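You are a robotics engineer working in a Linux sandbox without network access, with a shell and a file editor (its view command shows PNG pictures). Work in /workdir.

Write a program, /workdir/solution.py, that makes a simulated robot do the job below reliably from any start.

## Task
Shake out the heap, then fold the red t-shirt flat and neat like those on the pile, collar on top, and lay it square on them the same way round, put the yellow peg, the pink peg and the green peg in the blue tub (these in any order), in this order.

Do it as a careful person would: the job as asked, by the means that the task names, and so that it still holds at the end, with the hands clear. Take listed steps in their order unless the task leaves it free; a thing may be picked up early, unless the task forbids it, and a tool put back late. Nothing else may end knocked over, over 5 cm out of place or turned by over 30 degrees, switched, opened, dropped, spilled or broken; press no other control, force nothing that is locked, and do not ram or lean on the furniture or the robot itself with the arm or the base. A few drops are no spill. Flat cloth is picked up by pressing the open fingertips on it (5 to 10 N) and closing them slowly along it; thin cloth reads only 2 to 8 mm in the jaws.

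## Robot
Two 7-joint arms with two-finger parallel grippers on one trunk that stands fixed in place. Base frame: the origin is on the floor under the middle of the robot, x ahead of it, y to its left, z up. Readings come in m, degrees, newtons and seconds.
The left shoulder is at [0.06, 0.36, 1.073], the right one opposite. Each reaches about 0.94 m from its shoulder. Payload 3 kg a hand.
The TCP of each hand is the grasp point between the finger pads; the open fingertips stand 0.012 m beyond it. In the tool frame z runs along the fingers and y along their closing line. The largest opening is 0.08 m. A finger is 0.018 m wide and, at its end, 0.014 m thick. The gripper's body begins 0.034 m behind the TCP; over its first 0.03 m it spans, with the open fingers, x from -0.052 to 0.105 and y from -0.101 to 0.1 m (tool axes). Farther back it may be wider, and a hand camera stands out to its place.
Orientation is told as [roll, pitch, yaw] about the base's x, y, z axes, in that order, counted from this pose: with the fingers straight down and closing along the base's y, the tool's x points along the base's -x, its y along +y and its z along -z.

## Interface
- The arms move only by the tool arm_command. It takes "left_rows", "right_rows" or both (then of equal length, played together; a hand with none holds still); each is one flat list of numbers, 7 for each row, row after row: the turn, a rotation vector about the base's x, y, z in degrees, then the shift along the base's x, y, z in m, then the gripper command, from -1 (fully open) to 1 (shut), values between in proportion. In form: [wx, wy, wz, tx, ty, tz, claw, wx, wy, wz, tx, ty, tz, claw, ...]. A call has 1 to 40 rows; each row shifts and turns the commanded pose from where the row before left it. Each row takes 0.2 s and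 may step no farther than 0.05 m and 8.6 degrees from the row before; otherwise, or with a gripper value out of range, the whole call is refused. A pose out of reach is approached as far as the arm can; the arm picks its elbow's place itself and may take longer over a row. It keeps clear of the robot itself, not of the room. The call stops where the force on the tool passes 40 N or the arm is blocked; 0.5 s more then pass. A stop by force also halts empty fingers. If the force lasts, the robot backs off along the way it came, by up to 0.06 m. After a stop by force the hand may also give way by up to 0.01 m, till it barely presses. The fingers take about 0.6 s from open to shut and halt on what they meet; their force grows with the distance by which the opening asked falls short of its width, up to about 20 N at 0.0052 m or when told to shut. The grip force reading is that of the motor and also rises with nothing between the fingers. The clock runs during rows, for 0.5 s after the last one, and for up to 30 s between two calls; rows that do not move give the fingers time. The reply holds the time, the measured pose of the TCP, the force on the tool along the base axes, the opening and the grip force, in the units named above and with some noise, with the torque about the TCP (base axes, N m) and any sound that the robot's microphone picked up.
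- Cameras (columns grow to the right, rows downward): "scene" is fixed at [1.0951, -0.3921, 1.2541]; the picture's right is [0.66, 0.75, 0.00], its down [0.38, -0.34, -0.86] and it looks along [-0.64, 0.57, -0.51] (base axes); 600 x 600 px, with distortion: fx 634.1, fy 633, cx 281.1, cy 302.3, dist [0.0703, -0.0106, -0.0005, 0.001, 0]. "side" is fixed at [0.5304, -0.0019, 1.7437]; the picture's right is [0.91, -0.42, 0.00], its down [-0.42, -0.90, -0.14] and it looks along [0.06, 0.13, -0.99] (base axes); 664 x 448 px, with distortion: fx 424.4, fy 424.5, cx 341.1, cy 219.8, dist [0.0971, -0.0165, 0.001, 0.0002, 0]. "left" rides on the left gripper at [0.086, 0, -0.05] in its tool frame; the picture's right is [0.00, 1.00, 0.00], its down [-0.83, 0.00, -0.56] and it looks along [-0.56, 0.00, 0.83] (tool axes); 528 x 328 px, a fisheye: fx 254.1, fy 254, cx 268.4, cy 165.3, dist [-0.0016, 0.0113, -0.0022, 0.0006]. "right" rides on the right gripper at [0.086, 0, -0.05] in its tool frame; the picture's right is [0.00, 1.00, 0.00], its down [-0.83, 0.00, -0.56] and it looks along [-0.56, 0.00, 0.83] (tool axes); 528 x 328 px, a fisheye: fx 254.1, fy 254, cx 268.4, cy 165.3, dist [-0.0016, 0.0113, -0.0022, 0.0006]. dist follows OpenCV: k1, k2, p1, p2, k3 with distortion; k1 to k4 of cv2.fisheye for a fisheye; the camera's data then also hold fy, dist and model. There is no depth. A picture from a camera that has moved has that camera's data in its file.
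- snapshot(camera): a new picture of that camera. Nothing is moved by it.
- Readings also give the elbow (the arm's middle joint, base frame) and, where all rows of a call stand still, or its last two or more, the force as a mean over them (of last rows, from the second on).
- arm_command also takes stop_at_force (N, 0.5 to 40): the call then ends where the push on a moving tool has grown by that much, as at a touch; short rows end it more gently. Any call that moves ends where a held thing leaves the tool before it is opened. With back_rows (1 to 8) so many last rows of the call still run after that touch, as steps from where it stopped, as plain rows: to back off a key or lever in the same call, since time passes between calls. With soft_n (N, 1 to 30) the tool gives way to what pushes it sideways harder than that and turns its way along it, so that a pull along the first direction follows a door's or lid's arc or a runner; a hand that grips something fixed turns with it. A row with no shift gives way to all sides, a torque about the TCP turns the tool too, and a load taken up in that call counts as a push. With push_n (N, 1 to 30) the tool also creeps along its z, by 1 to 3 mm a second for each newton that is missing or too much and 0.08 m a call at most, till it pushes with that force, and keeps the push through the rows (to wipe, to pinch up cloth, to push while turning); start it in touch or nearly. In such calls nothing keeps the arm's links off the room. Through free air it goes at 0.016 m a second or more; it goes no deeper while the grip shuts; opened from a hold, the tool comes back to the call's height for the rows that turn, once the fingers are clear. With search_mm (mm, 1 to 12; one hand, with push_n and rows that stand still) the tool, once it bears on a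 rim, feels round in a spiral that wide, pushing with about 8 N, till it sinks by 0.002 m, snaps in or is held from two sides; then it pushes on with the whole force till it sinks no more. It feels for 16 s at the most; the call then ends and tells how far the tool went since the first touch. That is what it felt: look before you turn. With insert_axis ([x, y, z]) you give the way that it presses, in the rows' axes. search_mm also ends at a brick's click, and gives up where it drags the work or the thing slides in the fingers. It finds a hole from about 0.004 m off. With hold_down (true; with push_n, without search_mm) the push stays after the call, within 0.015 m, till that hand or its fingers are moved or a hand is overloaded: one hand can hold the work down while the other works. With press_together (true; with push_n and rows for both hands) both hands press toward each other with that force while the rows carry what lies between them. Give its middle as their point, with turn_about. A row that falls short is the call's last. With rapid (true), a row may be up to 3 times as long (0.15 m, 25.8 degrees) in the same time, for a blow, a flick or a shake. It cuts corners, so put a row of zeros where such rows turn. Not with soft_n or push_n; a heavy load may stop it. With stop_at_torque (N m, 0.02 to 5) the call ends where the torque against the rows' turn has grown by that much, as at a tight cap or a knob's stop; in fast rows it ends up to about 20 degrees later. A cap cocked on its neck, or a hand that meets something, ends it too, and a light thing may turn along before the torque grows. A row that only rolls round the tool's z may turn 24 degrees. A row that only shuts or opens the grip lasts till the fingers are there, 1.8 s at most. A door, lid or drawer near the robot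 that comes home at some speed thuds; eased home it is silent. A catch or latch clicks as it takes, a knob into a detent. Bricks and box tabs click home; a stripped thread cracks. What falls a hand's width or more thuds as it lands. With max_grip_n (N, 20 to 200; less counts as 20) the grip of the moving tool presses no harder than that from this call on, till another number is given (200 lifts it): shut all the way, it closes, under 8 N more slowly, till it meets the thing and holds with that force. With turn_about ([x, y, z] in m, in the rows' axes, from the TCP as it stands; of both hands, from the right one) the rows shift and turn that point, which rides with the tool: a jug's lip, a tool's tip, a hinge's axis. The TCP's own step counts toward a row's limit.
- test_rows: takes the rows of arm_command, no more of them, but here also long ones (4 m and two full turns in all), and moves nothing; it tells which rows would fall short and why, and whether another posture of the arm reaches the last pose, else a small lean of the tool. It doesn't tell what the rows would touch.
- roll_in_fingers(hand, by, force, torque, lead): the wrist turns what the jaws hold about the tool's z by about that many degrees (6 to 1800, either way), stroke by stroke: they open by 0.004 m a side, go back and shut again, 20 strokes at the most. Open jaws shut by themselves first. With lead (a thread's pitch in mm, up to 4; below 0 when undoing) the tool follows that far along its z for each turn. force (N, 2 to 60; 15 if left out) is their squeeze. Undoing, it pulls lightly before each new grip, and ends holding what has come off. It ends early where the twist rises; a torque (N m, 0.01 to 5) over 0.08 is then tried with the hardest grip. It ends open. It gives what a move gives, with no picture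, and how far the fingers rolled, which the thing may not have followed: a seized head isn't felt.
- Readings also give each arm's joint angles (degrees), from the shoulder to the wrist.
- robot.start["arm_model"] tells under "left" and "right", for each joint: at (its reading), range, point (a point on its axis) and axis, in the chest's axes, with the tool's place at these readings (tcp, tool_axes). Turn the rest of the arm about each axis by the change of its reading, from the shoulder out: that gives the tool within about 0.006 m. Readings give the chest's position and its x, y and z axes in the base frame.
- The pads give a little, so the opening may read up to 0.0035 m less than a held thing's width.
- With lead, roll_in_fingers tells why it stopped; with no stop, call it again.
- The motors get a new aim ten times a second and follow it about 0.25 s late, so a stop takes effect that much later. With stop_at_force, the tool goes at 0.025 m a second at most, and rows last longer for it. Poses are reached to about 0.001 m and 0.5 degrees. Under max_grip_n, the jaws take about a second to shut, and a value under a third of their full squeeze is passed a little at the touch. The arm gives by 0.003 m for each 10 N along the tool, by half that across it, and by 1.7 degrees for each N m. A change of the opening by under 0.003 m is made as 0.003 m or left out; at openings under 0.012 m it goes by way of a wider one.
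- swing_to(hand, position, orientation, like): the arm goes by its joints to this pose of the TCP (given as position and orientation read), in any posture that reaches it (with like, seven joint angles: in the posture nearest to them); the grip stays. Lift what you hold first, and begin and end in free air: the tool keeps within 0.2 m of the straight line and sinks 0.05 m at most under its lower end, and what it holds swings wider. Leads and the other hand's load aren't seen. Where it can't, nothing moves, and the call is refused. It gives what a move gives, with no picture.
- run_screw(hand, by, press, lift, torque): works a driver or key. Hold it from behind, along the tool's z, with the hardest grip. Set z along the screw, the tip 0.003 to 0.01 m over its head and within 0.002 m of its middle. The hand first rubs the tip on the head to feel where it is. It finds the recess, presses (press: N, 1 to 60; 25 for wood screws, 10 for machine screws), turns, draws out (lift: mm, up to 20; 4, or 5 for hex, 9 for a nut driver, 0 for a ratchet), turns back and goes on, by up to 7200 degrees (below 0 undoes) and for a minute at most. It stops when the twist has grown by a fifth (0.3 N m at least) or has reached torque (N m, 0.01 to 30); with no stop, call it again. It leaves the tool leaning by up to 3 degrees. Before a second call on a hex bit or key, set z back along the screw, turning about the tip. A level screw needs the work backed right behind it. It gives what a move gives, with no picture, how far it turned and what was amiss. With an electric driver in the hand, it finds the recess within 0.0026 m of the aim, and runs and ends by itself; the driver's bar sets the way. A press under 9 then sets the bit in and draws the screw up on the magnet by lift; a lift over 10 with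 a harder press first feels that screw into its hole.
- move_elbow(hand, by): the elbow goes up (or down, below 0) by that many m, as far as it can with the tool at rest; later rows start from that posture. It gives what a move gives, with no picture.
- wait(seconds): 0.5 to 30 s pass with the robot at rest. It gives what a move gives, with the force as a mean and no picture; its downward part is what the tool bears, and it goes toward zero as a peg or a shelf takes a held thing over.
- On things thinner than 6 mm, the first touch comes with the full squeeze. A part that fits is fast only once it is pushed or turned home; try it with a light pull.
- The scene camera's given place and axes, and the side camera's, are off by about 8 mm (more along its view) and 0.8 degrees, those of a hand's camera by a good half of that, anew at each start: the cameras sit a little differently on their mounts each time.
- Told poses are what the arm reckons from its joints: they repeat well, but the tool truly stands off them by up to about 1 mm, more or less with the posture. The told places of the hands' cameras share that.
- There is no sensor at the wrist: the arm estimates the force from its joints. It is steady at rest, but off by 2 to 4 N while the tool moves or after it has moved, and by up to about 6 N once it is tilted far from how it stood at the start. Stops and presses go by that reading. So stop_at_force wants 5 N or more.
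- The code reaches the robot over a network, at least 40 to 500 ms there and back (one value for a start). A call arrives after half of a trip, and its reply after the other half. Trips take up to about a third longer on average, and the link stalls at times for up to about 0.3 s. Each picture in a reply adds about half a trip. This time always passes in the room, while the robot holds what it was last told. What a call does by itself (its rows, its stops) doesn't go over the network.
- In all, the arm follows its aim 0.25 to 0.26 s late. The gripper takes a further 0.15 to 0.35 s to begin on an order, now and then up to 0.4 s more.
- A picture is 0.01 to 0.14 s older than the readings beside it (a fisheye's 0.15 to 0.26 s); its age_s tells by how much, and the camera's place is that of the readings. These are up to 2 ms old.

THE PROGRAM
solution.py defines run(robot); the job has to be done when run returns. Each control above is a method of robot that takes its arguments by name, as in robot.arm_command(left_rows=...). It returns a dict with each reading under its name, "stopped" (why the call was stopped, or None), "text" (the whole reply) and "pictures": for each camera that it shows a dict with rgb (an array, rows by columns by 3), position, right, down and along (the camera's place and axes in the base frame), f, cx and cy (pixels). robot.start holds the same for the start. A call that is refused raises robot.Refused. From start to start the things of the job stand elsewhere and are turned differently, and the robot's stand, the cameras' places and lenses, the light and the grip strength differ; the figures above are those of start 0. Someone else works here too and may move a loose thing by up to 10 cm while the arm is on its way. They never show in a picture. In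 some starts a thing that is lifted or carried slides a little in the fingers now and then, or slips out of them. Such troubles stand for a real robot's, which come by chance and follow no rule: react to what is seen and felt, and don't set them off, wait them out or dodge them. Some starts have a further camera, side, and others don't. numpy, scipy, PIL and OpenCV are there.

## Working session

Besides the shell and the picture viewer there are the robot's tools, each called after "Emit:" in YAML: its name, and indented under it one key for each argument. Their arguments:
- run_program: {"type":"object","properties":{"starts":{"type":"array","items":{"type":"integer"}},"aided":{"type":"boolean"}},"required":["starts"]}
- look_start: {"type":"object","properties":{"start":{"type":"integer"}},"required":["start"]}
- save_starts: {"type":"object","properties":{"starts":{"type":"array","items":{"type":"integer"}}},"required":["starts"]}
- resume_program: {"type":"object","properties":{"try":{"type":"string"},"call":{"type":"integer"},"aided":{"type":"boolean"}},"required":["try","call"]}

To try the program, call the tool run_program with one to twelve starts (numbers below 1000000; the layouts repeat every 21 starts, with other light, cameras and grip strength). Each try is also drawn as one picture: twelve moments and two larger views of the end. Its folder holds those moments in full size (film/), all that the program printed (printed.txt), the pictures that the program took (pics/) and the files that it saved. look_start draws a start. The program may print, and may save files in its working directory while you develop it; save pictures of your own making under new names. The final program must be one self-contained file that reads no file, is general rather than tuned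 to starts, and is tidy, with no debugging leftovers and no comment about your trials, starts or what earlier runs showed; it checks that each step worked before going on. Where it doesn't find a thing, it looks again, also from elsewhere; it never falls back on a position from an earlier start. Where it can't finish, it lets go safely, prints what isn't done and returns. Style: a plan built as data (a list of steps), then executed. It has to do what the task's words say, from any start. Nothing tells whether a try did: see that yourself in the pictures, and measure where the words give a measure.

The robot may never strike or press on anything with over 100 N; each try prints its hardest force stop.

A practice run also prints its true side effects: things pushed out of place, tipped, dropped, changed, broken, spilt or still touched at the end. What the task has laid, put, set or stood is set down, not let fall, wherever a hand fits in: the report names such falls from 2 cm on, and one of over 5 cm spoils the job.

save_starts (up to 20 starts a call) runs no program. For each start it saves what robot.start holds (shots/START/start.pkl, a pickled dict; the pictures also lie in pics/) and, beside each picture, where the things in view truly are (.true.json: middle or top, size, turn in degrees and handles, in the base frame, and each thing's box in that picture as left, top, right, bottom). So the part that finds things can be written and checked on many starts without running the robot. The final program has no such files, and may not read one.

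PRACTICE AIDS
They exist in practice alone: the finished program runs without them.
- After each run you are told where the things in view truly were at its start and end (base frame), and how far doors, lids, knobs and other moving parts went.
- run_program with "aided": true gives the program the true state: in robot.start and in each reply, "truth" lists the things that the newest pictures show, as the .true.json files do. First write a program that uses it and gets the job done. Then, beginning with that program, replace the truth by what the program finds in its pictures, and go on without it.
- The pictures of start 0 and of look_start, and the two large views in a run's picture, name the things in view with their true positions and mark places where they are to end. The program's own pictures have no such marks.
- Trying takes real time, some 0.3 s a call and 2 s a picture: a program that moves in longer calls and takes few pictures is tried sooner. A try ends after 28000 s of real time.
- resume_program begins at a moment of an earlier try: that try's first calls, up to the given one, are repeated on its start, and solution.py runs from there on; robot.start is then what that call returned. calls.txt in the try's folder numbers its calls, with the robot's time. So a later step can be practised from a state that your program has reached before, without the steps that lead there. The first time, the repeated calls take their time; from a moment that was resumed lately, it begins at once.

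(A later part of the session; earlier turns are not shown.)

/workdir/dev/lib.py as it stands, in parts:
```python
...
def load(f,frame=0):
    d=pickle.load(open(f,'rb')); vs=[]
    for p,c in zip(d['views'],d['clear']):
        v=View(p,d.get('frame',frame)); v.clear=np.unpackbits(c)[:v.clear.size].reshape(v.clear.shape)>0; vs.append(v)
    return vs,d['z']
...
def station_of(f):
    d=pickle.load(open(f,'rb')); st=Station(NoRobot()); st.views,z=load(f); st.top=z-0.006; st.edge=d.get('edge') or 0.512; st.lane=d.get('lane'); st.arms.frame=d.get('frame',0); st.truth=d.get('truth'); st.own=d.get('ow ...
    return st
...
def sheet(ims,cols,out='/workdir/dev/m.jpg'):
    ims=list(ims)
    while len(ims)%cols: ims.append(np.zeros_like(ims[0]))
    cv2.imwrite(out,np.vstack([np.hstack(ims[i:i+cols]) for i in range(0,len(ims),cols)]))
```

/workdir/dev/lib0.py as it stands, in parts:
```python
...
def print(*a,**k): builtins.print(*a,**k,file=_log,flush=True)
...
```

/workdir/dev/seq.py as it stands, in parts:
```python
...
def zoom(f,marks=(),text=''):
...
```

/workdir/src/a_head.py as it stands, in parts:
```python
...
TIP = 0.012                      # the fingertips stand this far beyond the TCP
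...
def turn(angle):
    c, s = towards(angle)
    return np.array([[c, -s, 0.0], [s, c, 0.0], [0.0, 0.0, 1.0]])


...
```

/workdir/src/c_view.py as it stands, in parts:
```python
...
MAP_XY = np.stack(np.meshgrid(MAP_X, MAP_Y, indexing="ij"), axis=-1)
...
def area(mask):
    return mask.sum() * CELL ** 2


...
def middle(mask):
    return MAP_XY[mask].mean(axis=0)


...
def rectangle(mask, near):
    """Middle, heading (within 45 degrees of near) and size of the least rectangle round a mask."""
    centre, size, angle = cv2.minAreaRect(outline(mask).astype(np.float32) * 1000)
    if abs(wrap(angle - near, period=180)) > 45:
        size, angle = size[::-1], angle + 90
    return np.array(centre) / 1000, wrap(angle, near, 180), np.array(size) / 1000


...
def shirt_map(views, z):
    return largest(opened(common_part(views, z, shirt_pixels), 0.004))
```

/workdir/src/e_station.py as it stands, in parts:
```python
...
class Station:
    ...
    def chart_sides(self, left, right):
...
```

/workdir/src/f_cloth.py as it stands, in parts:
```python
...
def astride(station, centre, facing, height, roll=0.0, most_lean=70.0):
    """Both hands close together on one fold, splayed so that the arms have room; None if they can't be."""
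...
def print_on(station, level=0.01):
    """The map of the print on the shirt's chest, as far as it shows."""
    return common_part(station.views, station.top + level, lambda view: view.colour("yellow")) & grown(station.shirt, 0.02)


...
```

```bash
cd /workdir && cat dev/seq.py dev/devlog.py dev/lib.py; ls dev
```

```text
"""seq.py cols  run_dir:first-last ... : zoomed looks with the pinches that follow each"""
exec(open('/workdir/dev/lib.py').read())
import sys
K=0.00135; HH,WW=330,400
def zoom(f,marks=(),text=''):
    st=station_of(f); z=st.top+0.008; c=np.array([st.edge+0.195,np.mean(st.lane)])
    g=np.stack(np.meshgrid((HH/2-np.arange(HH))*K+c[0],(WW/2-np.arange(WW))*K+c[1],indexing='ij'),-1)
    acc=np.zeros((HH,WW,3)); W=np.zeros((HH,WW))+1e-12
    for v in st.views:
        uv=v.pixel(np.dstack([g,np.full((HH,WW),z)])).astype(np.float32)
        w=cv2.remap(v.clear.astype(np.float32),uv,None,cv2.INTER_LINEAR)+1e-4
        w=w/(np.linalg.norm(g-v.position[:2],axis=2)**2+0.05)**6
        acc+=cv2.remap(v.picture['rgb'],uv,None,cv2.INTER_CUBIC)*w[...,None]; W+=w
    im=(acc/W[...,None])[...,::-1]
    im=np.clip(im+2.2*(cv2.GaussianBlur(im,(0,0),1.2)-cv2.GaussianBlur(im,(0,0),9)),0,255).astype(np.uint8).copy()
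    px=lambda p: tuple(int(x) for x in ((HH/2,WW/2)-(np.array(p[:2])-c)/K)[::-1])
    if st.own is not None:
        for k,p in enumerate(st.own): cv2.circle(im,px(p),4,(255,255,0) if k<2 else (0,255,0),1)
    for h,xy,yaw in marks:
        xy=(turn(-st.arms.frame)@xy)[:2]; d=towards(yaw-st.arms.frame+90)*0.02; cv2.line(im,px(xy-d),px(xy+d),(255,255,255) if h=='L' else (0,0,0),2)
    cv2.putText(im,f.split('/')[-2][4:]+'/'+f.split('/')[-1][:3]+' '+text,(3,13),0,0.45,(0,255,255),1); return im
def events(d):
    out=[]; step=''; pend=''
    for l in open(d+'/log.txt'):
        if l.startswith('STEP'): step=l.split()[1]
        if l.startswith('HANG'): pend+=' H%.2f'%float(l.split()[1])
        if l.startswith('DUMP'): out.append([d+'/'+l.split()[1]+'.pkl',[],step+pend,step,bool(pend)]); pend=''
        if "'push_n'" in l and out:
            for h,a,b in re.findall(r' ([LR])\[([^]]*)\]\[([^]]*)\]',l): out[-1][1].append((h,np.array(a.split(),float),float(b.split()[2])))
    return out
if __name__=='__main__':
    ims=[]
    for a in sys.argv[2:]:
        d,r=a.split(':'); lo,hi=map(int,r.split('-')) if '-' in r else (int(r),int(r))
        ims+=[zoom(*e[:3]) for e in events('/workdir/runs/'+d.replace('_','_start')) if lo<=int(e[0].split('/')[-1][1:].split('_')[0])<=hi]
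    sheet(ims,int(sys.argv[1]))


import time, pickle, traceback
_log=open('log.txt','w'); _t0=time.time(); _n=[0]; _spy=[None]
np.set_printoptions(precision=3,suppress=True,linewidth=200)
def note(*a): print(*a,file=_log,flush=True)
def truth(name,st):
    t=_spy[0].truth.get(name)
    if t is None: return None
    return 'truly', turn(-st.arms.frame)@t['centre'], t.get('yaw',0)-st.arms.frame
class Spy:
    def __init__(s,r): s.r=r; s.start=r.start; s.Refused=r.Refused; s.n=0; s.truth={t['name']:t for t in r.start.get('truth',[])}; s.t=r.start['time_s']; _spy[0]=s
    def __getattr__(s,name):
        def f(**k):
            r=getattr(s.r,name)(**k); s.n+=1
            s.truth.update({t['name']:t for t in r.get('truth',[])})
            if 'left_position' in r:
                s.t=r['time_s']
                o={a:b for a,b in k.items() if 'rows' not in a}
                note(f"  #{s.n} t={r['time_s']} w={time.time()-_t0:.0f} {o or ''}",*[f"{h[0].upper()}{np.array(r[h+'_position'])}{np.array(r[h+'_orientation']).round().astype(int)}F{np.array(r[h+'_force'])} {r[h+'_finger_gap']*1000:.1f}mm {r[h+'_grip_force']}N E{np.array(r[h+'_elbow']).round(2)} J{np.array(r[h+'_joint angles']).round().astype(int)}" for h in HANDS if h+'_rows' in k or name!='arm_command'],(r['stopped'] or '')[:120], r['text'].split('time_s')[0][:240].strip() if not r['stopped'] else '')
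            return r
        return f
    def own(s):
        t=s.truth.get('small red t-shirt')
        return None if t is None else np.array(t['own_corners']+[t['neck']])
def shot(st,tag):
    _n[0]+=1; v=st.robot.snapshot(camera='scene')['pictures']['scene']; cv2.imwrite(f'v{_n[0]:02d}_{tag}.jpg',v['rgb'][...,::-1])
def dump(tag,st,mask=None):
    _n[0]+=1; name=f'v{_n[0]:02d}_{tag}'; views=st.views; z=st.top+0.006; own=_spy[0].own()
    if own is not None: own=own@turn(st.arms.frame)
    note('DUMP',name,'call',_spy[0].n,'' if mask is None else f'area {area(mask):.4f}')
    pickle.dump(dict(views=[v.picture for v in views],clear=[np.packbits(v.clear) for v in views],z=z,frame=st.arms.frame,own=own,truth=_spy[0].truth,edge=st.edge,lane=st.lane),open(name+'.pkl','wb'))
    acc=np.zeros((*MAP_XY.shape[:2],3)); W=np.zeros(MAP_XY.shape[:2])+1e-9
    for v in views:
        rgb,c=v.from_above(z,v.picture['rgb'],v.clear); w=c/(np.linalg.norm(MAP_XY-v.position[:2],axis=2)**2+0.05)**6
        acc+=rgb*w[...,None]; W+=w
    im=np.ascontiguousarray((acc/W[...,None]).astype(np.uint8)[...,::-1])
    if mask is not None and mask.any(): cv2.polylines(im,[cell_of(outline(mask)).astype(np.int32)],True,(255,255,255),1)
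    cv2.drawContours(im,cv2.findContours((st.heights>0).astype(np.uint8),cv2.RETR_LIST,cv2.CHAIN_APPROX_NONE)[0],-1,(0,200,255),1)
    if own is not None and mask is not None:
        for p in own: cv2.circle(im,tuple(int(x) for x in cell_of(np.array(p))),4,(255,255,0),1)
    cv2.imwrite(name+'.jpg',im[50:400,190:720][::-1,::-1])
import pickle,glob,re,os,time
for _f in sorted(glob.glob('/workdir/src/[a-y]_*.py')): exec(compile(open(_f).read(),_f,'exec'))
np.set_printoptions(precision=3,suppress=True,linewidth=200)
def note(*a): pass
def dump(*a): pass
def truth(*a): pass
def shot(*a): pass
def load(f,frame=0):
    d=pickle.load(open(f,'rb')); vs=[]
    for p,c in zip(d['views'],d['clear']):
        v=View(p,d.get('frame',frame)); v.clear=np.unpackbits(c)[:v.clear.size].reshape(v.clear.shape)>0; vs.append(v)
    return vs,d['z']
class NoRobot:
    start={h+'_finger_gap':0.08 for h in HANDS}
def station_of(f):
    d=pickle.load(open(f,'rb')); st=Station(NoRobot()); st.views,z=load(f); st.top=z-0.006; st.edge=d.get('edge') or 0.512; st.lane=d.get('lane'); st.arms.frame=d.get('frame',0); st.truth=d.get('truth'); st.own=d.get('own')
    return st
def top(views,z):
    acc=np.zeros((*MAP_XY.shape[:2],3)); W=np.zeros(MAP_XY.shape[:2])+1e-9
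    for v in views:
        rgb,c=v.from_above(z,v.picture['rgb'],v.clear); w=c/(np.linalg.norm(MAP_XY-v.position[:2],axis=2)**2+0.05)**6
        acc+=rgb*w[...,None]; W+=w
    return np.ascontiguousarray((acc/W[...,None]).astype(np.uint8)[...,::-1])
def sheet(ims,cols,out='/workdir/dev/m.jpg'):
    ims=list(ims)
    while len(ims)%cols: ims.append(np.zeros_like(ims[0]))
    cv2.imwrite(out,np.vstack([np.hstack(ims[i:i+cols]) for i in range(0,len(ims),cols)]))
after.py
chain.py
cls.pkl
devlog.py
dry.py
dryp.py
e1.py
e10.py
e11.py
e12.py
e13.py
e14.py
e15.py
e16.py
e17.py
e18.py
e19.py
e2.py
e20.py
e21.py
e22.py
e23.py
e24.py
e3.py
e4.py
e5.py
e6.py
e7.py
e8.py
e9.py
f1.py
fake.py
fake2.py
few.py
fold.py
folds.py
job6.py
kin.py
lays.py
lib.py
lib0.py
m.jpg
m1.jpg
m_scene_a.jpg
m_scene_b.jpg
m_side_a.jpg
m_side_b.jpg
mont.py
pairs.py
pile.py
pile2.py
pp.py
seq.py
show.sh
strip.py
sub.py
sv.py
t_bask.py
t_chart.py
t_chart2.py
t_cls.py
t_diag.py
t_edge.py
t_fit.py
t_flat.py
t_gap.py
t_lay.py
t_lie.py
t_out.py
t_p0.py
t_parts.py
t_peg.py
t_pegs.py
t_pile.py
t_plan.py
t_pv.py
t_room.py
t_spine.py
t_ways.py
t_zoom.py
three.py
tp.sh
truth.pkl
two.py
upto.py
```

```bash
cd /workdir && d=runs/045_start50; cat $d/printed.txt; grep -v PART $d/log.txt | sed 's/E\[[^]]*\] J\[[^]]*\]//g' | awk '/v17_lane/{f=1} f' | cut -c1-190 | head -70
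```

```text
Setback at 'bring the pile within reach': the shirt does not lie as this step needs
Setback at 'shake out the heap': the left hand has no cloth
Setback at 'shake out the heap': the right hand can't get at the shirt
Setback at 'shake out the heap': the right hand can't get at the shirt
Not done: shake out the heap; lay a shoulder of the shirt bare; spread the shirt out; smooth it with its chest up; fold its sides under; fold it in half; bring the pile within reach; lay the shirt on the pile; slide the pile back to its place; put the yellow peg in the tub; put the pink peg in the tub; put the green peg in the tub
DUMP v17_lane call 158 area 0.0382
LANE [-0.288  0.216] 0.5040000000000004
  #159 t=398.3 w=2524  L[0.549 0.324 1.12 ][  0   0 -61]F[ 2.4 -0.6  1.5] 80.0mm 0.1N   
TAKE right [  0.761  -0.172   0.752 140.496  -0.      0.   ] 140.49607624514812
  #160 t=403.6 w=2531  R[ 0.761 -0.172  0.764][  0   0 141]F[0.5 0.1 0.2] 59.7mm 0.1N   
  #161 t=405.8 w=2544 {'stop_at_force': 6} R[ 0.761 -0.172  0.756][  0   0 140]F[-0.2 -1.2  1.1] 59.7mm 0.0N  stopped in row 6 (right hand): the force on the tool changed by as much as was a
  #162 t=410.4 w=2572 {'push_n': 7.0} R[ 0.761 -0.172  0.755][  0   0 141]F[-0.4 -2.1  6.5] 3.7mm 41.3N   
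  #163 t=414.4 w=2600  L[0.549 0.324 1.119][  0   0 -60]F[0.6 0.  1.2] 80.0mm 0.0N  R[0.658 0.064 1.355][-24 -16  93]F[ 0.7  0.5 -0.1] 3.7mm 41.2N   
  #164 t=417.9 w=2618 {'rapid': True} R[0.658 0.064 1.356][-24 -16  94]F[-0.8 -0.2 -0.5] 3.5mm 41.3N   
  #165 t=421.9 w=2640  R[ 0.629 -0.305  0.9  ][ 0  0 90]F[-1.   0.5 -1.2] 3.5mm 40.8N   
  #166 t=423.8 w=2650  L[0.679 0.164 1.17 ][  0   0 -90]F[0.7 1.5 1.2] 80.0mm 0.0N   
DUMP v18_look call 167 area 0.0669
TAKE left [  0.672   0.034   0.752 -90.543   0.     -0.   ] -90.54288344348525
  #168 t=427.3 w=2673  L[0.672 0.034 0.764][  0   0 -90]F[ 0.6 -1.4  1. ] 60.0mm 0.0N   
  #169 t=429.3 w=2686 {'stop_at_force': 6} L[0.672 0.034 0.756][  0   0 -91]F[0.9 1.1 3. ] 60.0mm 0.2N  stopped in row 6 (left hand): the force on the tool changed by as much as was asked; t
  #170 t=435.7 w=2725 {'push_n': 7.0} L[0.671 0.033 0.755][  0   0 -91]F[-1.2 -0.1  7.2] 6.7mm 21.1N   
  #171 t=437.2 w=2734  R[ 0.639 -0.206  0.799][ 0 10 90]F[-1.  -1.2 -0.4] 3.7mm 41.4N   
  #172 t=438.4 w=2742  R[ 0.639 -0.206  0.799][ 0 10 90]F[-0.5 -1.2 -1. ] 39.5mm 0.0N   
  #173 t=439.8 w=2750  R[ 0.639 -0.206  0.899][ 0 10 90]F[-0.3 -0.2  0.5] 39.8mm 0.1N   
  #174 t=444.3 w=2777  L[ 0.658 -0.135  1.357][ 31 -23 -97]F[ 0. -1. -2.] 6.5mm 20.3N  R[ 0.55  -0.396  1.12 ][ 0  0 60]F[-0.4  0.6 -0.6] 39.8mm 0.0N   
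  #175 t=447.6 w=2795 {'rapid': True} L[ 0.659 -0.136  1.357][ 31 -23 -97]F[-0.1 -2.1 -1.9] 6.5mm 20.7N   
  #176 t=451.7 w=2818  L[0.628 0.234 0.9  ][  0   0 -90]F[ 1.4 -2.2  1.8] 6.3mm 19.2N   
  #177 t=453.6 w=2828  R[ 0.679 -0.236  1.17 ][ 0  0 90]F[-0.4 -0.3  0.4] 79.8mm 0.1N   
DUMP v19_look call 178 area 0.0591
TAKE right [ 0.592 -0.079  0.752 75.016  0.     0.   ] 75.01648645377897
  #179 t=457.4 w=2851  R[ 0.592 -0.079  0.763][ 0  0 75]F[-0.3 -1.2 -0.2] 59.7mm 0.0N   
  #180 t=459.0 w=2858 {'stop_at_force': 6} R[ 0.592 -0.078  0.753][ 0  0 75]F[-0.2 -1.5  0.9] 59.5mm 0.1N   
  #181 t=465.4 w=2889 {'push_n': 7.0} R[ 0.593 -0.078  0.753][ 0  0 75]F[0.5 0.5 6.6] 4.0mm 11.9N   
  #182 t=468.5 w=2908  L[0.639 0.129 1.2  ][ 12  -5 -91]F[ 0.8 -1.8  0.7] 6.3mm 19.2N  R[ 0.637 -0.2    1.194][-12  -3  90]F[-0.8  0.5  0. ] 4.0mm 11.4N   
  #183 t=472.2 w=2927 {'stop_at_force': 5} L[0.639 0.193 1.199][ 12  -5 -91]F[ 0.1 -3.4  1.2] 6.3mm 19.2N  R[ 0.637 -0.265  1.194][-12  -3  90]F[-0.7  3.2  1. ] 4.0mm 11.3N  stopped in row 1
  #184 t=473.1 w=2931  L[0.639 0.178 1.2  ][ 12  -4 -90]F[ 0.5 -0.4  0.5] 6.3mm 19.5N  R[ 0.64  -0.251  1.2  ][-12  -2  90]F[ 0.5 -0.1  0.2] 4.0mm 11.2N   
  #185 t=474.9 w=2939 {'rapid': True} L[0.639 0.177 1.2  ][ 12  -4 -90]F[ 0.9 -1.6 -0.5] 6.3mm 19.7N  R[ 0.64 -0.25  1.2 ][-12  -2  90]F[-0.6  1.3 -0.5] 4.0mm 11.9N   
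HANG 0.4275 None
  #186 t=479.9 w=2962  L[0.854 0.147 0.819][  9  -1 -98]F[ 1.2 -0.7  1.6] 6.0mm 19.0N  R[ 0.803 -0.219  0.819][ 0  0 82]F[-0.1 -0.4 -1.3] 4.0mm 11.1N   
  #187 t=481.1 w=2968  L[0.854 0.147 0.82 ][ 10  -2 -98]F[ 0.7 -1.2  1.6] 40.0mm 0.1N   
  #188 t=482.6 w=2975  L[0.855 0.147 0.919][ 10  -2 -98]F[ 0.8 -2.1  1.8] 40.0mm 0.1N   
  #189 t=485.0 w=2986  L[0.678 0.164 1.17 ][  0   0 -90]F[ 1.4 -0.2  2.2] 80.0mm 0.1N   
DUMP v20_look call 190 area 0.0657
  #191 t=486.7 w=2994  R[ 0.803 -0.218  0.82 ][ 0  0 82]F[-0.6  0.1  0.2] 40.0mm 0.0N   
  #192 t=488.2 w=3000  R[ 0.803 -0.219  0.92 ][ 0  0 82]F[-0.4  0.1 -0.6] 40.0mm 0.0N   
  #193 t=491.4 w=3012  R[ 0.55  -0.395  1.119][ 0  0 60]F[-0.6  0.2 -1.7] 40.0mm 0.0N   
TAKE left [ 0.676 -0.042  0.752 -5.253  0.     0.   ] -5.252602012962104
  #194 t=495.2 w=3023  L[ 0.675 -0.043  0.764][ 0  0 -5]F[ 0.8 -0.6  2.2] 60.0mm 0.1N   
  #195 t=497.1 w=3029 {'stop_at_force': 6} L[ 0.676 -0.042  0.752][ 0  0 -5]F[1.8 0.3 4.4] 60.0mm 0.0N   
  #196 t=499.1 w=3034 {'push_n': 7.0} L[ 0.675 -0.043  0.752][ 0  0 -5]F[ 1.7 -0.7  1.8] 47.8mm 0.4N  stopped in row 5 (left hand): the force on the tool passed its limit at 40 N (the readin
  #197 t=500.3 w=3037  L[ 0.675 -0.042  0.752][ 0  0 -5]F[ 1.5 -0.7  1.9] 0.0mm 30.4N   
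  #198 t=501.8 w=3041  L[ 0.675 -0.042  0.752][ 0  0 -5]F[ 1.6 -0.7  1.7] 40.0mm 0.2N   
  #199 t=503.2 w=3045  L[ 0.676 -0.043  0.852][ 0  0 -5]F[ 1.4 -0.7  1. ] 40.0mm 0.1N   
  #200 t=505.0 w=3051  L[ 0.685 -0.043  0.765][ 0  0 -5]F[ 0.9 -1.5  3.2] 60.0mm 0.1N   
  #201 t=506.9 w=3056 {'stop_at_force': 6} L[ 0.684 -0.043  0.752][ 0  0 -5]F[ 2.4 -2.8  6.1] 60.0mm 0.0N   
  #202 t=508.8 w=3061 {'push_n': 8.2} L[ 0.684 -0.043  0.752][ 0  0 -5]F[ 1.6 -2.6  2.2] 13.0mm 3.9N  stopped in row 5 (left hand): the force on the tool passed its limit at 40 N (the readin
  #203 t=510.2 w=3065  L[ 0.684 -0.043  0.752][ 0  0 -5]F[ 1.6 -2.7  1.6] 0.0mm 31.8N   
  #204 t=511.7 w=3069  L[ 0.684 -0.043  0.752][ 0  0 -5]F[ 1.7 -2.9  1.6] 40.0mm 0.0N   
  #205 t=513.2 w=3073  L[ 0.684 -0.043  0.852][ 0  0 -5]F[ 0.1 -1.9  2. ] 40.0mm 0.1N   
  #206 t=515.1 w=3079  L[ 0.692 -0.044  0.763][ 0  0 -5]F[ 0.5 -0.3  2.9] 60.0mm 0.1N   
  #207 t=516.7 w=3085 {'stop_at_force': 6} L[ 0.692 -0.044  0.752][ 0  0 -5]F[ 1.8 -1.5  4.4] 60.0mm 0.1N   
  #208 t=519.0 w=3092 {'push_n': 9.4} L[ 0.692 -0.043  0.752][ 0  0 -5]F[ 3.4  0.1 10.2] 0.0mm 30.1N   
  #209 t=520.8 w=3098  L[ 0.692 -0.043  0.752][ 0  0 -5]F[ 1.8 -1.4  3.2] 40.0mm 0.1N   
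  #210 t=522.2 w=3103  L[ 0.692 -0.043  0.848][ 0  0 -5]F[ 1.1 -0.6  0.6] 40.0mm 0.1N   
SETBACK shake out the heap the left hand has no cloth
  #211 t=523.1 w=3107  L[ 0.692 -0.043  0.848][ 0  0 -5]F[ 0.7 -0.3  0.6] 40.0mm 0.0N   
  #212 t=524.5 w=3112  L[ 0.692 -0.043  0.948][ 0  0 -5]F[ 0.7 -0.6  0.3] 40.0mm 0.0N   
  #213 t=527.1 w=3120  L[0.548 0.324 1.119][  0   0 -60]F[ 2.3 -1.1  1.5] 40.0mm 0.0N   
  #214 t=528.7 w=3125  R[ 0.549 -0.396  1.12 ][ 0  0 60]F[-1.1  0.4 -1.4] 40.0mm 0.0N   
  #215 t=529.6 w=3127  R[ 0.549 -0.396  1.12 ][ 0  0 60]F[-1.5  0.4 -1.8] 40.0mm 0.0N   
  #216 t=530.4 w=3129  R[ 0.549 -0.396  1.12 ][ 0  0 60]F[-1.5  0.4 -1.7] 40.0mm 0.1N   
STEP shake out the heap 530.4
  #217 t=532.8 w=3138  L[0.549 0.234 1.18 ][0 0 0]F[ 1.4 -0.4  1. ] 80.0mm 0.0N  R[ 0.549 -0.306  1.18 ][0 0 0]F[-1.2  0.9 -1.4] 80.0mm 0.0N   
DUMP v21_lane call 219 area 0.0406
LANE [-0.294  0.214] 0.5080000000000005
```

```bash
cd /workdir && python3 dev/seq.py 4 045_50:16-22 && python3 -c "
import cv2,numpy as np
a=cv2.imread('dev/m.jpg'); b=cv2.resize(cv2.imread('runs/045_start50/v23_end.jpg'),(400,330)); a[330:,1200:]=b; cv2.imwrite('dev/m.jpg',a)"
```

```text
(no output)
```

View /workdir/dev/m.jpg

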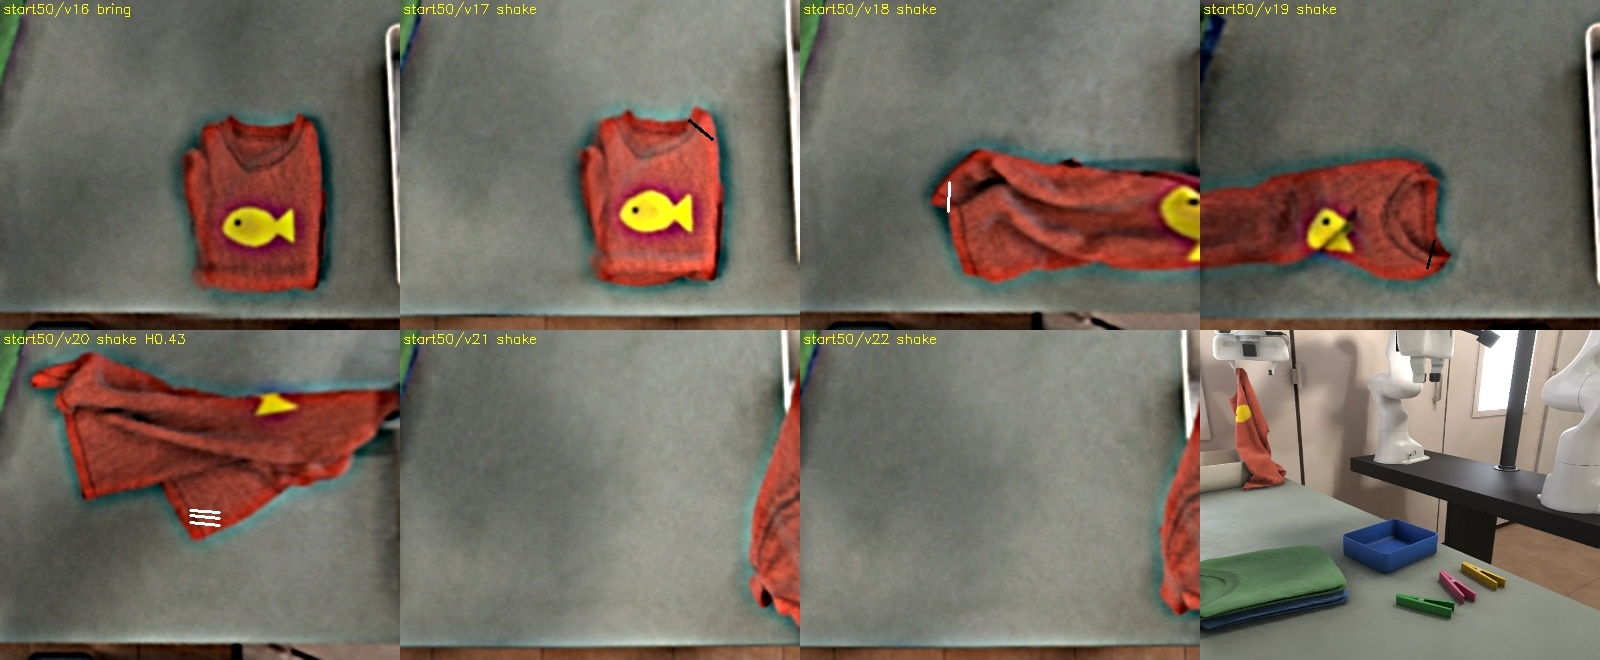

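```bash
cd /workdir && cat > /tmp/a.py <<'E'
exec(open('/workdir/dev/lib.py').read())
ims=[]
for f in ('runs/045_start50/v21_lane.pkl','runs/045_start50/v17_lane.pkl'):
    vs,z=load(f)
    ims+=[v.picture['rgb'][...,::-1] for v in vs]
sheet(ims,2)
E
python3 /tmp/a.py; ls runs/045_start50/film
```

```text
00_0s.png
01_26s.png
02_61s.png
03_84s.png
04_110s.png
05_140s.png
06_198s.png
07_251s.png
08_315s.png
09_371s.png
10_491s.png
11_555s.png
```

View /workdir/dev/m.jpg

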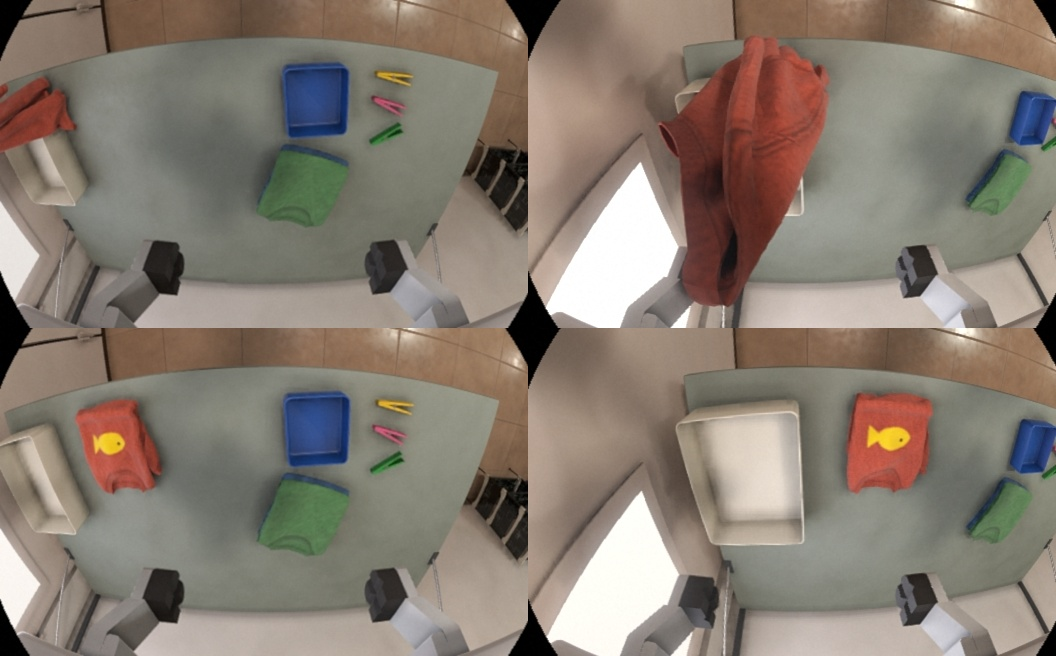

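```bash
cd /workdir && for d in runs/045_start*; do echo "== $d"; grep -E "^(STEP (fold it|bring|lay the sh|slide)|SHAPE|OUT|SETBACK|EDGES|ASTRIDE|PACKET)" $d/log.txt | sed 's/array//g' | awk '!s[$0]++' | grep -v "^ASTRIDE\|^STEP\|^PACKET" | cut -c1-140; done
```

```text
== runs/045_start43
SETBACK spread the shirt out the shirt does not lie as this step needs
SETBACK shake out the heap stopped in row 6 (right hand): the force on the tool passed its limit at 40 N (the readings are from after the st
SHAPE [ 0.682 -0.078] 64.72228240966797 [0.433 0.185] fill 0.875 print [0.002 0.012] 0.0031
SHAPE [ 0.664 -0.145] 0.0 [0.22  0.198] fill 0.879 print [-0.006  0.002] 0.0029
OUT [0.012 0.004 0.004]
SHAPE [ 0.664 -0.145] 0.0 [0.22  0.198] fill 0.882 print [-0.006  0.002] 0.0029
OUT [0.01  0.004 0.004]
SHAPE [0.766 0.053] -10.407707214355469 [0.216 0.203] fill 0.857 print [0.006 0.013] 0.0032
OUT [0.006 0.006 0.009]
EDGES [-0.006  0.002 -0.007  0.013]
== runs/045_start44
SETBACK spread the shirt out the shirt does not lie as this step needs
SHAPE [ 0.67  -0.127] 65.29756927490234 [0.429 0.171] fill 0.899 print [ 0.014 -0.006] 0.0034
SHAPE [ 0.65  -0.224] -1.2188644409179688 [0.235 0.18 ] fill 0.914 print [ 0.003 -0.   ] 0.0032
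OUT [0.003 0.005 0.002]
SHAPE [ 0.65  -0.224] -1.2453689575195312 [0.235 0.181] fill 0.911 print [0.003 0.   ] 0.0032
OUT [0.004 0.004 0.002]
SHAPE [0.774 0.071] -18.434951782226562 [0.235 0.199] fill 0.862 print [0.017 0.002] 0.0042
OUT [0.007 0.005 0.012]
EDGES [-0.     0.004  0.004  0.005]
== runs/045_start46
SHAPE [ 0.69  -0.079] 63.78861999511719 [0.423 0.159] fill 0.9 print [0.007 0.013] 0.003
SHAPE [ 0.669 -0.171] 0.0 [0.238 0.198] fill 0.854 print [-0.003  0.019] 0.0025
OUT [0.002 0.003 0.016]
SETBACK bring the pile within reach the shirt does not lie as this step needs
SHAPE [ 0.669 -0.171] 0.0 [0.238 0.202] fill 0.849 print [-0.002  0.019] 0.0026
OUT [0.004 0.004 0.018]
SHAPE [ 0.669 -0.171] 90.0 [0.21  0.242] fill 0.857 print [-0.046  0.023] 0.0027
SHAPE [ 0.678 -0.073] 65.55604553222656 [0.414 0.157] fill 0.871 print [0.011 0.001] 0.0032
SHAPE [ 0.665 -0.168] 0.0 [0.238 0.168] fill 0.909 print [0.009 0.002] 0.0026
OUT [0.004 0.004 0.004]
SHAPE [ 0.665 -0.168] 0.0 [0.238 0.172] fill 0.897 print [0.009 0.002] 0.0026
OUT [0.008 0.004 0.006]
SHAPE [0.764 0.07 ] -18.69898223876953 [0.229 0.185] fill 0.871 print [0.022 0.01 ] 0.0036
OUT [0.003 0.005 0.009]
EDGES [-0.004 -0.006  0.002  0.001]
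== runs/045_start50
SHAPE [ 0.685 -0.023] 64.98310089111328 [0.444 0.167] fill 0.895 print [ 0.005 -0.001] 0.0026
SHAPE [ 0.665 -0.11 ] 1.2453643083572388 [0.227 0.196] fill 0.858 print [-0.009 -0.016] 0.0025
OUT [0.016 0.002 0.005]
SETBACK bring the pile within reach the shirt does not lie as this step needs
SHAPE [ 0.665 -0.111] 1.2453643083572388 [0.227 0.195] fill 0.855 print [-0.009 -0.015] 0.0025
OUT [0.016 0.003 0.005]
SHAPE [ 0.664 -0.109] 91.21887516975403 [0.194 0.23 ] fill 0.853 print [-0.087  0.03 ] 0.0022
SETBACK shake out the heap the left hand has no cloth
SETBACK shake out the heap the right hand can't get at the shirt
== runs/045_start52
SHAPE [0.679 0.005] 63.43495178222656 [0.425 0.166] fill 0.91 print [0.01  0.005] 0.0031
SHAPE [ 0.659 -0.116] -1.1017074584960938 [0.231 0.186] fill 0.927 print [0.005 0.007] 0.003
OUT [0.003 0.003 0.005]
SHAPE [ 0.66  -0.115] -2.1211013793945312 [0.231 0.19 ] fill 0.914 print [0.005 0.007] 0.0029
OUT [0.005 0.003 0.007]
SHAPE [0.766 0.09 ] -16.53484344482422 [0.219 0.196] fill 0.88 print [0.014 0.009] 0.0036
OUT [0.004 0.004 0.01 ]
EDGES [-0.001 -0.003 -0.008  0.01 ]
== runs/045_start54
SETBACK fold its sides under stopped in row 4 (right hand): the held thing left the tool; the commanded pose is now the measured one
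SETBACK spread the shirt out the shirt does not lie as this step needs
SHAPE [ 0.688 -0.118] 64.96021270751953 [0.437 0.163] fill 0.911 print [0.01  0.006] 0.0033
SHAPE [ 0.659 -0.194] 0.0 [0.23  0.188] fill 0.911 print [-0.002 -0.001] 0.0026
OUT [0.006 0.003 0.   ]
SHAPE [ 0.659 -0.194] 0.0 [0.23  0.192] fill 0.895 print [-0.002 -0.   ] 0.0026
OUT [0.008 0.004 0.002]
SHAPE [0.775 0.083] -19.50244903564453 [0.232 0.194] fill 0.889 print [0.011 0.004] 0.0042
OUT [0.008 0.005 0.006]
EDGES [-0.001 -0.001  0.004  0.006]
== runs/045_start55
SHAPE [ 0.682 -0.052] 64.07154846191406 [0.426 0.166] fill 0.909 print [0.013 0.005] 0.0035
SHAPE [ 0.664 -0.144] -0.8303146362304688 [0.239 0.181] fill 0.895 print [0.008 0.006] 0.0032
OUT [0.005 0.003 0.008]
SHAPE [ 0.663 -0.145] -0.8550949096679688 [0.239 0.179] fill 0.904 print [0.008 0.007] 0.0033
OUT [0.003 0.003 0.009]
SHAPE [0.761 0.104] -18.06047821044922 [0.231 0.19 ] fill 0.891 print [0.026 0.008] 0.0038
OUT [0.003 0.004 0.009]
EDGES [-0.004  0.003  0.006 -0.   ]
== runs/045_start60
SHAPE [ 0.707 -0.093] 63.43495178222656 [0.439 0.179] fill 0.894 print [0.001 0.001] 0.0033
SHAPE [ 0.658 -0.176] 1.1691392660140991 [0.233 0.198] fill 0.877 print [-0.    -0.001] 0.0028
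OUT [0.007 0.003 0.013]
SHAPE [ 0.657 -0.175] 1.1691392660140991 [0.231 0.199] fill 0.882 print [ 0.001 -0.001] 0.0029
OUT [0.007 0.003 0.014]
SHAPE [0.78  0.015] 0.8303154110908508 [0.238 0.196] fill 0.833 print [ 0.017 -0.004] 0.004
OUT [0.005 0.005 0.011]
EDGES [ 0.016  0.009 -0.004  0.001]
== runs/045_start61
SHAPE [0.677 0.001] 64.69862365722656 [0.441 0.176] fill 0.905 print [ 0.012 -0.007] 0.0031
SHAPE [ 0.649 -0.119] 0.0 [0.222 0.194] fill 0.873 print [-0.003 -0.016] 0.0029
OUT [0.018 0.003 0.004]
SETBACK bring the pile within reach the shirt does not lie as this step needs
SHAPE [ 0.649 -0.12 ] 0.0 [0.222 0.192] fill 0.883 print [-0.003 -0.016] 0.0029
OUT [0.014 0.003 0.004]
SHAPE [ 0.649 -0.12 ] 0.0 [0.222 0.196] fill 0.864 print [-0.003 -0.015] 0.0029
OUT [0.018 0.002 0.004]
SETBACK lay the shirt on the pile the shirt does not lie as this step needs
SHAPE [ 0.65 -0.12] 1.9091525077819824 [0.223 0.195] fill 0.869 print [-0.004 -0.015] 0.0029
OUT [0.016 0.002 0.008]
SHAPE [ 0.65  -0.118] 90.0 [0.2   0.228] fill 0.884 print [-0.09   0.024] 0.0027
SETBACK shake out the heap the shirt does not hang open
SHAPE [0.682 0.002] 62.91645431518555 [0.451 0.167] fill 0.897 print [0.015 0.004] 0.0028
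SHAPE [ 0.653 -0.118] -1.1691436767578125 [0.221 0.214] fill 0.833 print [-0.005 -0.01 ] 0.0032
== runs/045_start62
SHAPE [ 0.676 -0.106] 65.77225494384766 [0.441 0.168] fill 0.884 print [ 0.01  -0.009] 0.0032
SHAPE [ 0.655 -0.218] 0.0 [0.222 0.18 ] fill 0.881 print [-0.008 -0.008] 0.0027
OUT [0.007 0.002 0.   ]
SHAPE [ 0.655 -0.219] 0.0 [0.222 0.182] fill 0.875 print [-0.008 -0.007] 0.0027
OUT [0.006 0.002 0.004]
SETBACK lay the shirt on the pile both hands can't get at the fold
SHAPE [ 0.655 -0.219] 0.0 [0.222 0.182] fill 0.873 print [-0.008 -0.007] 0.0027
OUT [0.008 0.002 0.002]
SHAPE [ 0.655 -0.219] 0.0 [0.222 0.182] fill 0.872 print [-0.008 -0.007] 0.0027
SHAPE [ 0.655 -0.218] 0.0 [0.222 0.184] fill 0.862 print [-0.007 -0.009] 0.0027
OUT [0.009 0.002 0.003]
SHAPE [ 0.651 -0.222] 93.81407499313354 [0.197 0.224] fill 0.836 print [-0.073  0.025] 0.0025
SHAPE [ 0.683 -0.118] 63.59322738647461 [0.43  0.169] fill 0.927 print [ 0.012 -0.001] 0.0031
SHAPE [ 0.656 -0.202] 2.602562189102173 [0.238 0.184] fill 0.897 print [ 0.002 -0.009] 0.0029
OUT [0.006 0.002 0.005]
SHAPE [ 0.657 -0.203] 0.0 [0.238 0.186] fill 0.892 print [ 0.002 -0.008] 0.0028
OUT [0.008 0.002 0.006]
SHAPE [0.776 0.082] -19.133644104003906 [0.232 0.189] fill 0.919 print [ 0.017 -0.004] 0.0042
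OUT [0.002 0.003 0.004]
EDGES [ 0.004  0.001  0.001 -0.   ]
```

```bash
cd /workdir && cat > dev/t_shear.py <<'E'
exec(open('/workdir/dev/lib.py').read())
import sys
rows=[]
for d in sorted(sum([glob.glob(f'runs/{r}_start*') for r in sys.argv[1:]],[])):
    if not os.path.exists(d+'/log.txt'): continue
    L=open(d+'/log.txt').read().split('\n'); last=None; pend=None
    for l in L:
        if l.startswith('DUMP') and '_look' in l:
            f=d+'/'+l.split()[1]+'.pkl'
            if pend: rows.append((pend,f)); pend=None
            last=f
        if l.startswith('PACKET PLACE'): pend=last
        if l.startswith('SETBACK'): pend=None
out=[]
for a,b in rows:
    st=station_of(a); m=shirt_map(st.views,st.top+0.01); c,ang,size=rectangle(m,65)
    own=(MAP_XY[m]-c)@turn(ang)[:2,:2]
    us=np.arange(-0.17,0.171,0.02); mid=[ (own[abs(own[:,0]-u)<0.004,1].max()+own[abs(own[:,0]-u)<0.004,1].min())/2 for u in us]
    q=np.polyfit(us,mid,2)
    vs=np.arange(-0.055,0.056,0.01); hem=[own[abs(own[:,1]-v)<0.004,0].min() for v in vs]; h=np.polyfit(vs,hem,1)
    col=(own[own[:,1]>0.03,0].max()-own[own[:,1]<-0.03,0].max())/0.12
    st.shirt=m; pr=(middle(print_on(st))-c)@turn(ang)[:2,:2]
    s2=station_of(b); m2=shirt_map(s2.views,s2.top+0.018); s2.shirt=m2
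    if area(m2)<0.025 or area(m2)>0.05 or area(print_on(s2,0.018))<0.0015: continue
    xy=MAP_XY[m2]; x0=np.percentile(xy[:,0],1)
    def ext(lo,hi): y=xy[(xy[:,0]>x0+lo)&(xy[:,0]<x0+hi),1]; return np.array([y.max(),y.min()])
    e0,e1=ext(0.02,0.05),ext(0.13,0.18); pp=middle(print_on(s2,0.018))
    off=(e1.mean()-pp[1])+pr[1]
    out.append([np.degrees(q[1]),q[0],np.degrees(h[0]),np.degrees(col),size[0],pr[1]*1000,off*1000,(e1-e0)[0]*1000,-(e1-e0)[1]*1000,(e1[0]-e1[1])*1000])
    print(a[5:-9],np.round(out[-1],2))
out=np.array(out); np.save('/tmp/shear.npy',out); print('mid curv hem col len print | off left right width'); print(np.corrcoef(out.T)[6:].round(2))
E
python3 dev/t_shear.py 040 041 042 043 044 045
```

```text
041_start0/v33 [ -0.65  -0.05  -3.93  -0.88   0.44  -4.78   3.31  12.     6.   208.  ]
041_start10/v12 [ -0.44  -0.13   3.95   0.95   0.44 -10.63  11.25  12.     4.   206.  ]
041_start12/v12 [ -0.16   0.08  -4.1   -3.77   0.43  -5.61  -0.33   2.     8.   178.  ]
041_start13/v29 [  2.06   0.08 -13.68 -11.13   0.44   2.49   7.43  14.     8.   198.  ]
041_start18/v42 [ -1.54  -0.14   1.13   1.27   0.41 -14.15   2.65  22.    12.   196.  ]
041_start2/v09 [ -0.72   0.14  -1.78  -5.07   0.44  -0.96  -4.21   8.    14.   194.  ]
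041_start20/v32 [  0.87   0.23   0.27  -4.16   0.43   6.64   1.71   2.     8.   174.  ]
041_start4/v12 [ -0.05  -0.03 -10.    -0.96   0.44  -8.34   0.64  20.    14.   218.  ]
041_start4/v25 [ -0.17  -0.32   1.72  -2.     0.43 -17.78  10.34  16.    -2.   208.  ]
041_start4/v43 [  0.63   0.11  -2.24  -0.4    0.43  -0.33   3.67   6.     6.   186.  ]
041_start7/v12 [ -0.06   0.21  -4.48  -3.7    0.44   3.54  11.11   8.     4.   202.  ]
042_start0/v10 [ -0.66   0.2   -2.34  -0.3    0.43   7.04   1.34  18.     4.   188.  ]
042_start11/v14 [  1.49   0.17  -2.31  -0.22   0.43   2.66   3.43   8.     6.   196.  ]
042_start3/v10 [ -0.53   0.09  -1.81  -0.4    0.43  -9.41   1.42   8.     2.   184.  ]
042_start5/v10 [  2.03   0.21   3.14   1.54   0.43  12.71  13.07  -2.     4.   178.  ]
042_start6/v10 [  0.39   0.15  -1.97  -3.68   0.44   6.2    5.41  10.     8.   194.  ]
043_start21/v10 [  0.38   0.08  -1.61  -4.91   0.44  -4.34   1.52   8.    10.   196.  ]
043_start28/v18 [ -0.61   0.24  -0.49  -2.26   0.44  -8.79   7.43  18.     6.   194.  ]
043_start34/v18 [ -2.42   0.2    2.59  -1.93   0.42 -11.36   9.79  26.     6.   206.  ]
043_start35/v10 [ -0.59   0.12  -4.09  -0.75   0.43  -7.01   6.16   8.     8.   196.  ]
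043_start36/v11 [  0.97   0.05  -0.04  -5.5    0.43   2.02   5.19   2.     6.   180.  ]
043_start38/v13 [  0.46   0.17   0.66   1.     0.43   6.8   -0.57   8.    16.   194.  ]
043_start39/v10 [ -0.61   0.18  -5.8   -0.91   0.43   4.94  -0.96   6.    -2.   178.  ]
045_start43/v24 [  1.02   0.28  -3.76  -4.94   0.43  11.54   9.4   18.     4.   198.  ]
045_start44/v18 [  0.53   0.13   0.11  -2.48   0.43  -5.85  -6.95  -4.    12.   178.  ]
045_start46/v10 [  1.44   0.22  -5.37  -4.85   0.42  12.88  -5.89  10.    26.   198.  ]
045_start46/v26 [ -1.42   0.03  -1.18   1.34   0.41   0.58  -1.53   8.     2.   168.  ]
045_start50/v13 [  0.64   0.18  -2.64  -4.15   0.44  -1.33  17.36  24.    -0.   192.  ]
045_start52/v10 [  0.12   0.02  -4.53   0.43   0.42   4.8   -4.05  -2.    14.   186.  ]
045_start54/v40 [  1.41   0.18  -3.53  -0.31   0.44   6.28   6.96  10.     2.   188.  ]
045_start55/v10 [  1.32   0.12  -4.9   -1.57   0.43   4.99   0.87  -2.     6.   176.  ]
045_start60/v10 [  1.57   0.23   0.84  -8.11   0.44   0.56   2.83   6.    10.   198.  ]
045_start61/v16 [  0.23   0.19  -0.35  -1.92   0.44  -6.8    9.4   20.     4.   194.  ]
045_start61/v52 [  1.04   0.18  -5.83  -3.01   0.45   4.2   12.25  28.    12.   214.  ]
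045_start62/v11 [ -0.69   0.12   0.18  -5.92   0.44  -8.8   -0.62   2.     8.   180.  ]
045_start62/v40 [  1.31   0.15   0.16  -2.43   0.43  -0.74  10.77   8.    -2.   180.  ]
mid curv hem col len print | off left right width
[[ 0.16  0.03  0.16 -0.03  0.36 -0.09  1.    0.51 -0.56  0.34]
 [-0.3  -0.07 -0.11 -0.01  0.23 -0.29  0.51  1.   -0.08  0.69]
 [ 0.1   0.1  -0.21 -0.17 -0.09  0.19 -0.56 -0.08  1.    0.24]
 [-0.1  -0.25 -0.2  -0.09  0.43 -0.29  0.34  0.69  0.24  1.  ]]
```

```bash
cd /workdir && grep -E "^(PACKET PLACE|LANE)" runs/045_start62/log.txt runs/045_start44/log.txt | cut -c1-120; cat > /tmp/a.py <<'E'
exec(open('/workdir/dev/lib.py').read())
st=station_of('runs/045_start62/v03_lane.pkl'); st.shirt=shirt_map(st.views,st.top+0.006); st.chart_sides(*st.views)
print(st.lane, st.edge, st.arms.frame)
for y in (-0.19,-0.2,-0.21,-0.22,-0.23,-0.24):
  for x in (0.55,0.562,0.575):
    r=[]
    for ml in (6.5,9,11.5,14):
        p=astride(st,np.array([x,y]),0.0,TIP+0.006,4.0,ml)
        r.append(None if p is None else (p['left'][4:].round(),p['right'][4:].round()))
    print(x,y,next(((ml,q) for ml,q in zip((6.5,9,11.5,14),r) if q),None))
E
python3 /tmp/a.py
```

```text
runs/045_start62/log.txt:LANE [-0.374  0.152] 0.5260000000000005
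runs/045_start62/log.txt:LANE [-0.378  0.15 ] 0.5280000000000005
runs/045_start62/log.txt:PACKET PLACE [ 0.651 -0.21 ]
runs/045_start62/log.txt:LANE [-0.376  0.146] 0.5220000000000005
runs/045_start62/log.txt:PACKET PLACE [ 0.651 -0.204]
runs/045_start44/log.txt:LANE [-0.39   0.138] 0.5280000000000005
runs/045_start44/log.txt:LANE [-0.392  0.14 ] 0.5320000000000005
runs/045_start44/log.txt:LANE [-0.394  0.138] 0.5320000000000005
runs/045_start44/log.txt:PACKET PLACE [ 0.647 -0.212]
[-0.378  0.15 ] 0.5130000000000002 0.0
0.55 -0.19 (6.5, (array([  4., -16.]), array([ 4., 16.])))
0.562 -0.19 (6.5, (array([  4., -16.]), array([ 4., 16.])))
0.575 -0.19 (6.5, (array([  4., -16.]), array([ 4., 16.])))
0.55 -0.2 (6.5, (array([  4., -16.]), array([ 4., 16.])))
0.562 -0.2 (6.5, (array([  4., -16.]), array([ 4., 16.])))
0.575 -0.2 (6.5, (array([  4., -16.]), array([ 4., 16.])))
0.55 -0.21 (6.5, (array([  4., -16.]), array([ 4., 16.])))
0.562 -0.21 (6.5, (array([  4., -16.]), array([ 4., 16.])))
0.575 -0.21 (6.5, (array([  4., -20.]), array([4., 4.])))
0.55 -0.22 (6.5, (array([  4., -16.]), array([ 4., 16.])))
0.562 -0.22 None
0.575 -0.22 None
0.55 -0.23 (6.5, (array([  4., -16.]), array([ 4., 16.])))
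0.562 -0.23 None
0.575 -0.23 None
0.55 -0.24 (6.5, (array([  4., -20.]), array([4., 4.])))
0.562 -0.24 None
0.575 -0.24 None
```

```bash
cd /workdir && cat > dev/t_far.py <<'E'
exec(open('/workdir/dev/seq.py').read().split("if __name__")[0])
ims=[]
for d in sorted(sum([glob.glob(f'runs/{r}_start*') for r in sys.argv[1:]],[])):
    if not os.path.exists(d+'/log.txt'): continue
    L=[l for l in open(d+'/log.txt').read().split('\n')]
    last=None
    for i,l in enumerate(L):
        if l.startswith('DUMP') and '_look' in l: last=d+'/'+l.split()[1]+'.pkl'
        if l.startswith('HANG'): H=float(l.split()[1])
        if l.startswith('STEP spread'):
            j=i+1; parts=[]
            while L[j].startswith('  PART'): parts.append(L[j].split()[1][:2]+L[j].split()[3]); j+=1
            ok=not L[j].startswith('SETBACK')
            ims.append((ok,zoom('/workdir/'+last,(),('ok ' if ok else 'BAD ')+'H%.2f '%H+' '.join(parts[:2]))))
print(len(ims),sum(o for o,_ in ims))
bad=[i for o,i in ims if not o]; good=[i for o,i in ims if o]
sheet(bad+good[-(20-len(bad)):],5)
E
python3 dev/t_far.py 041 042 043 045
```

```text
75 65
```

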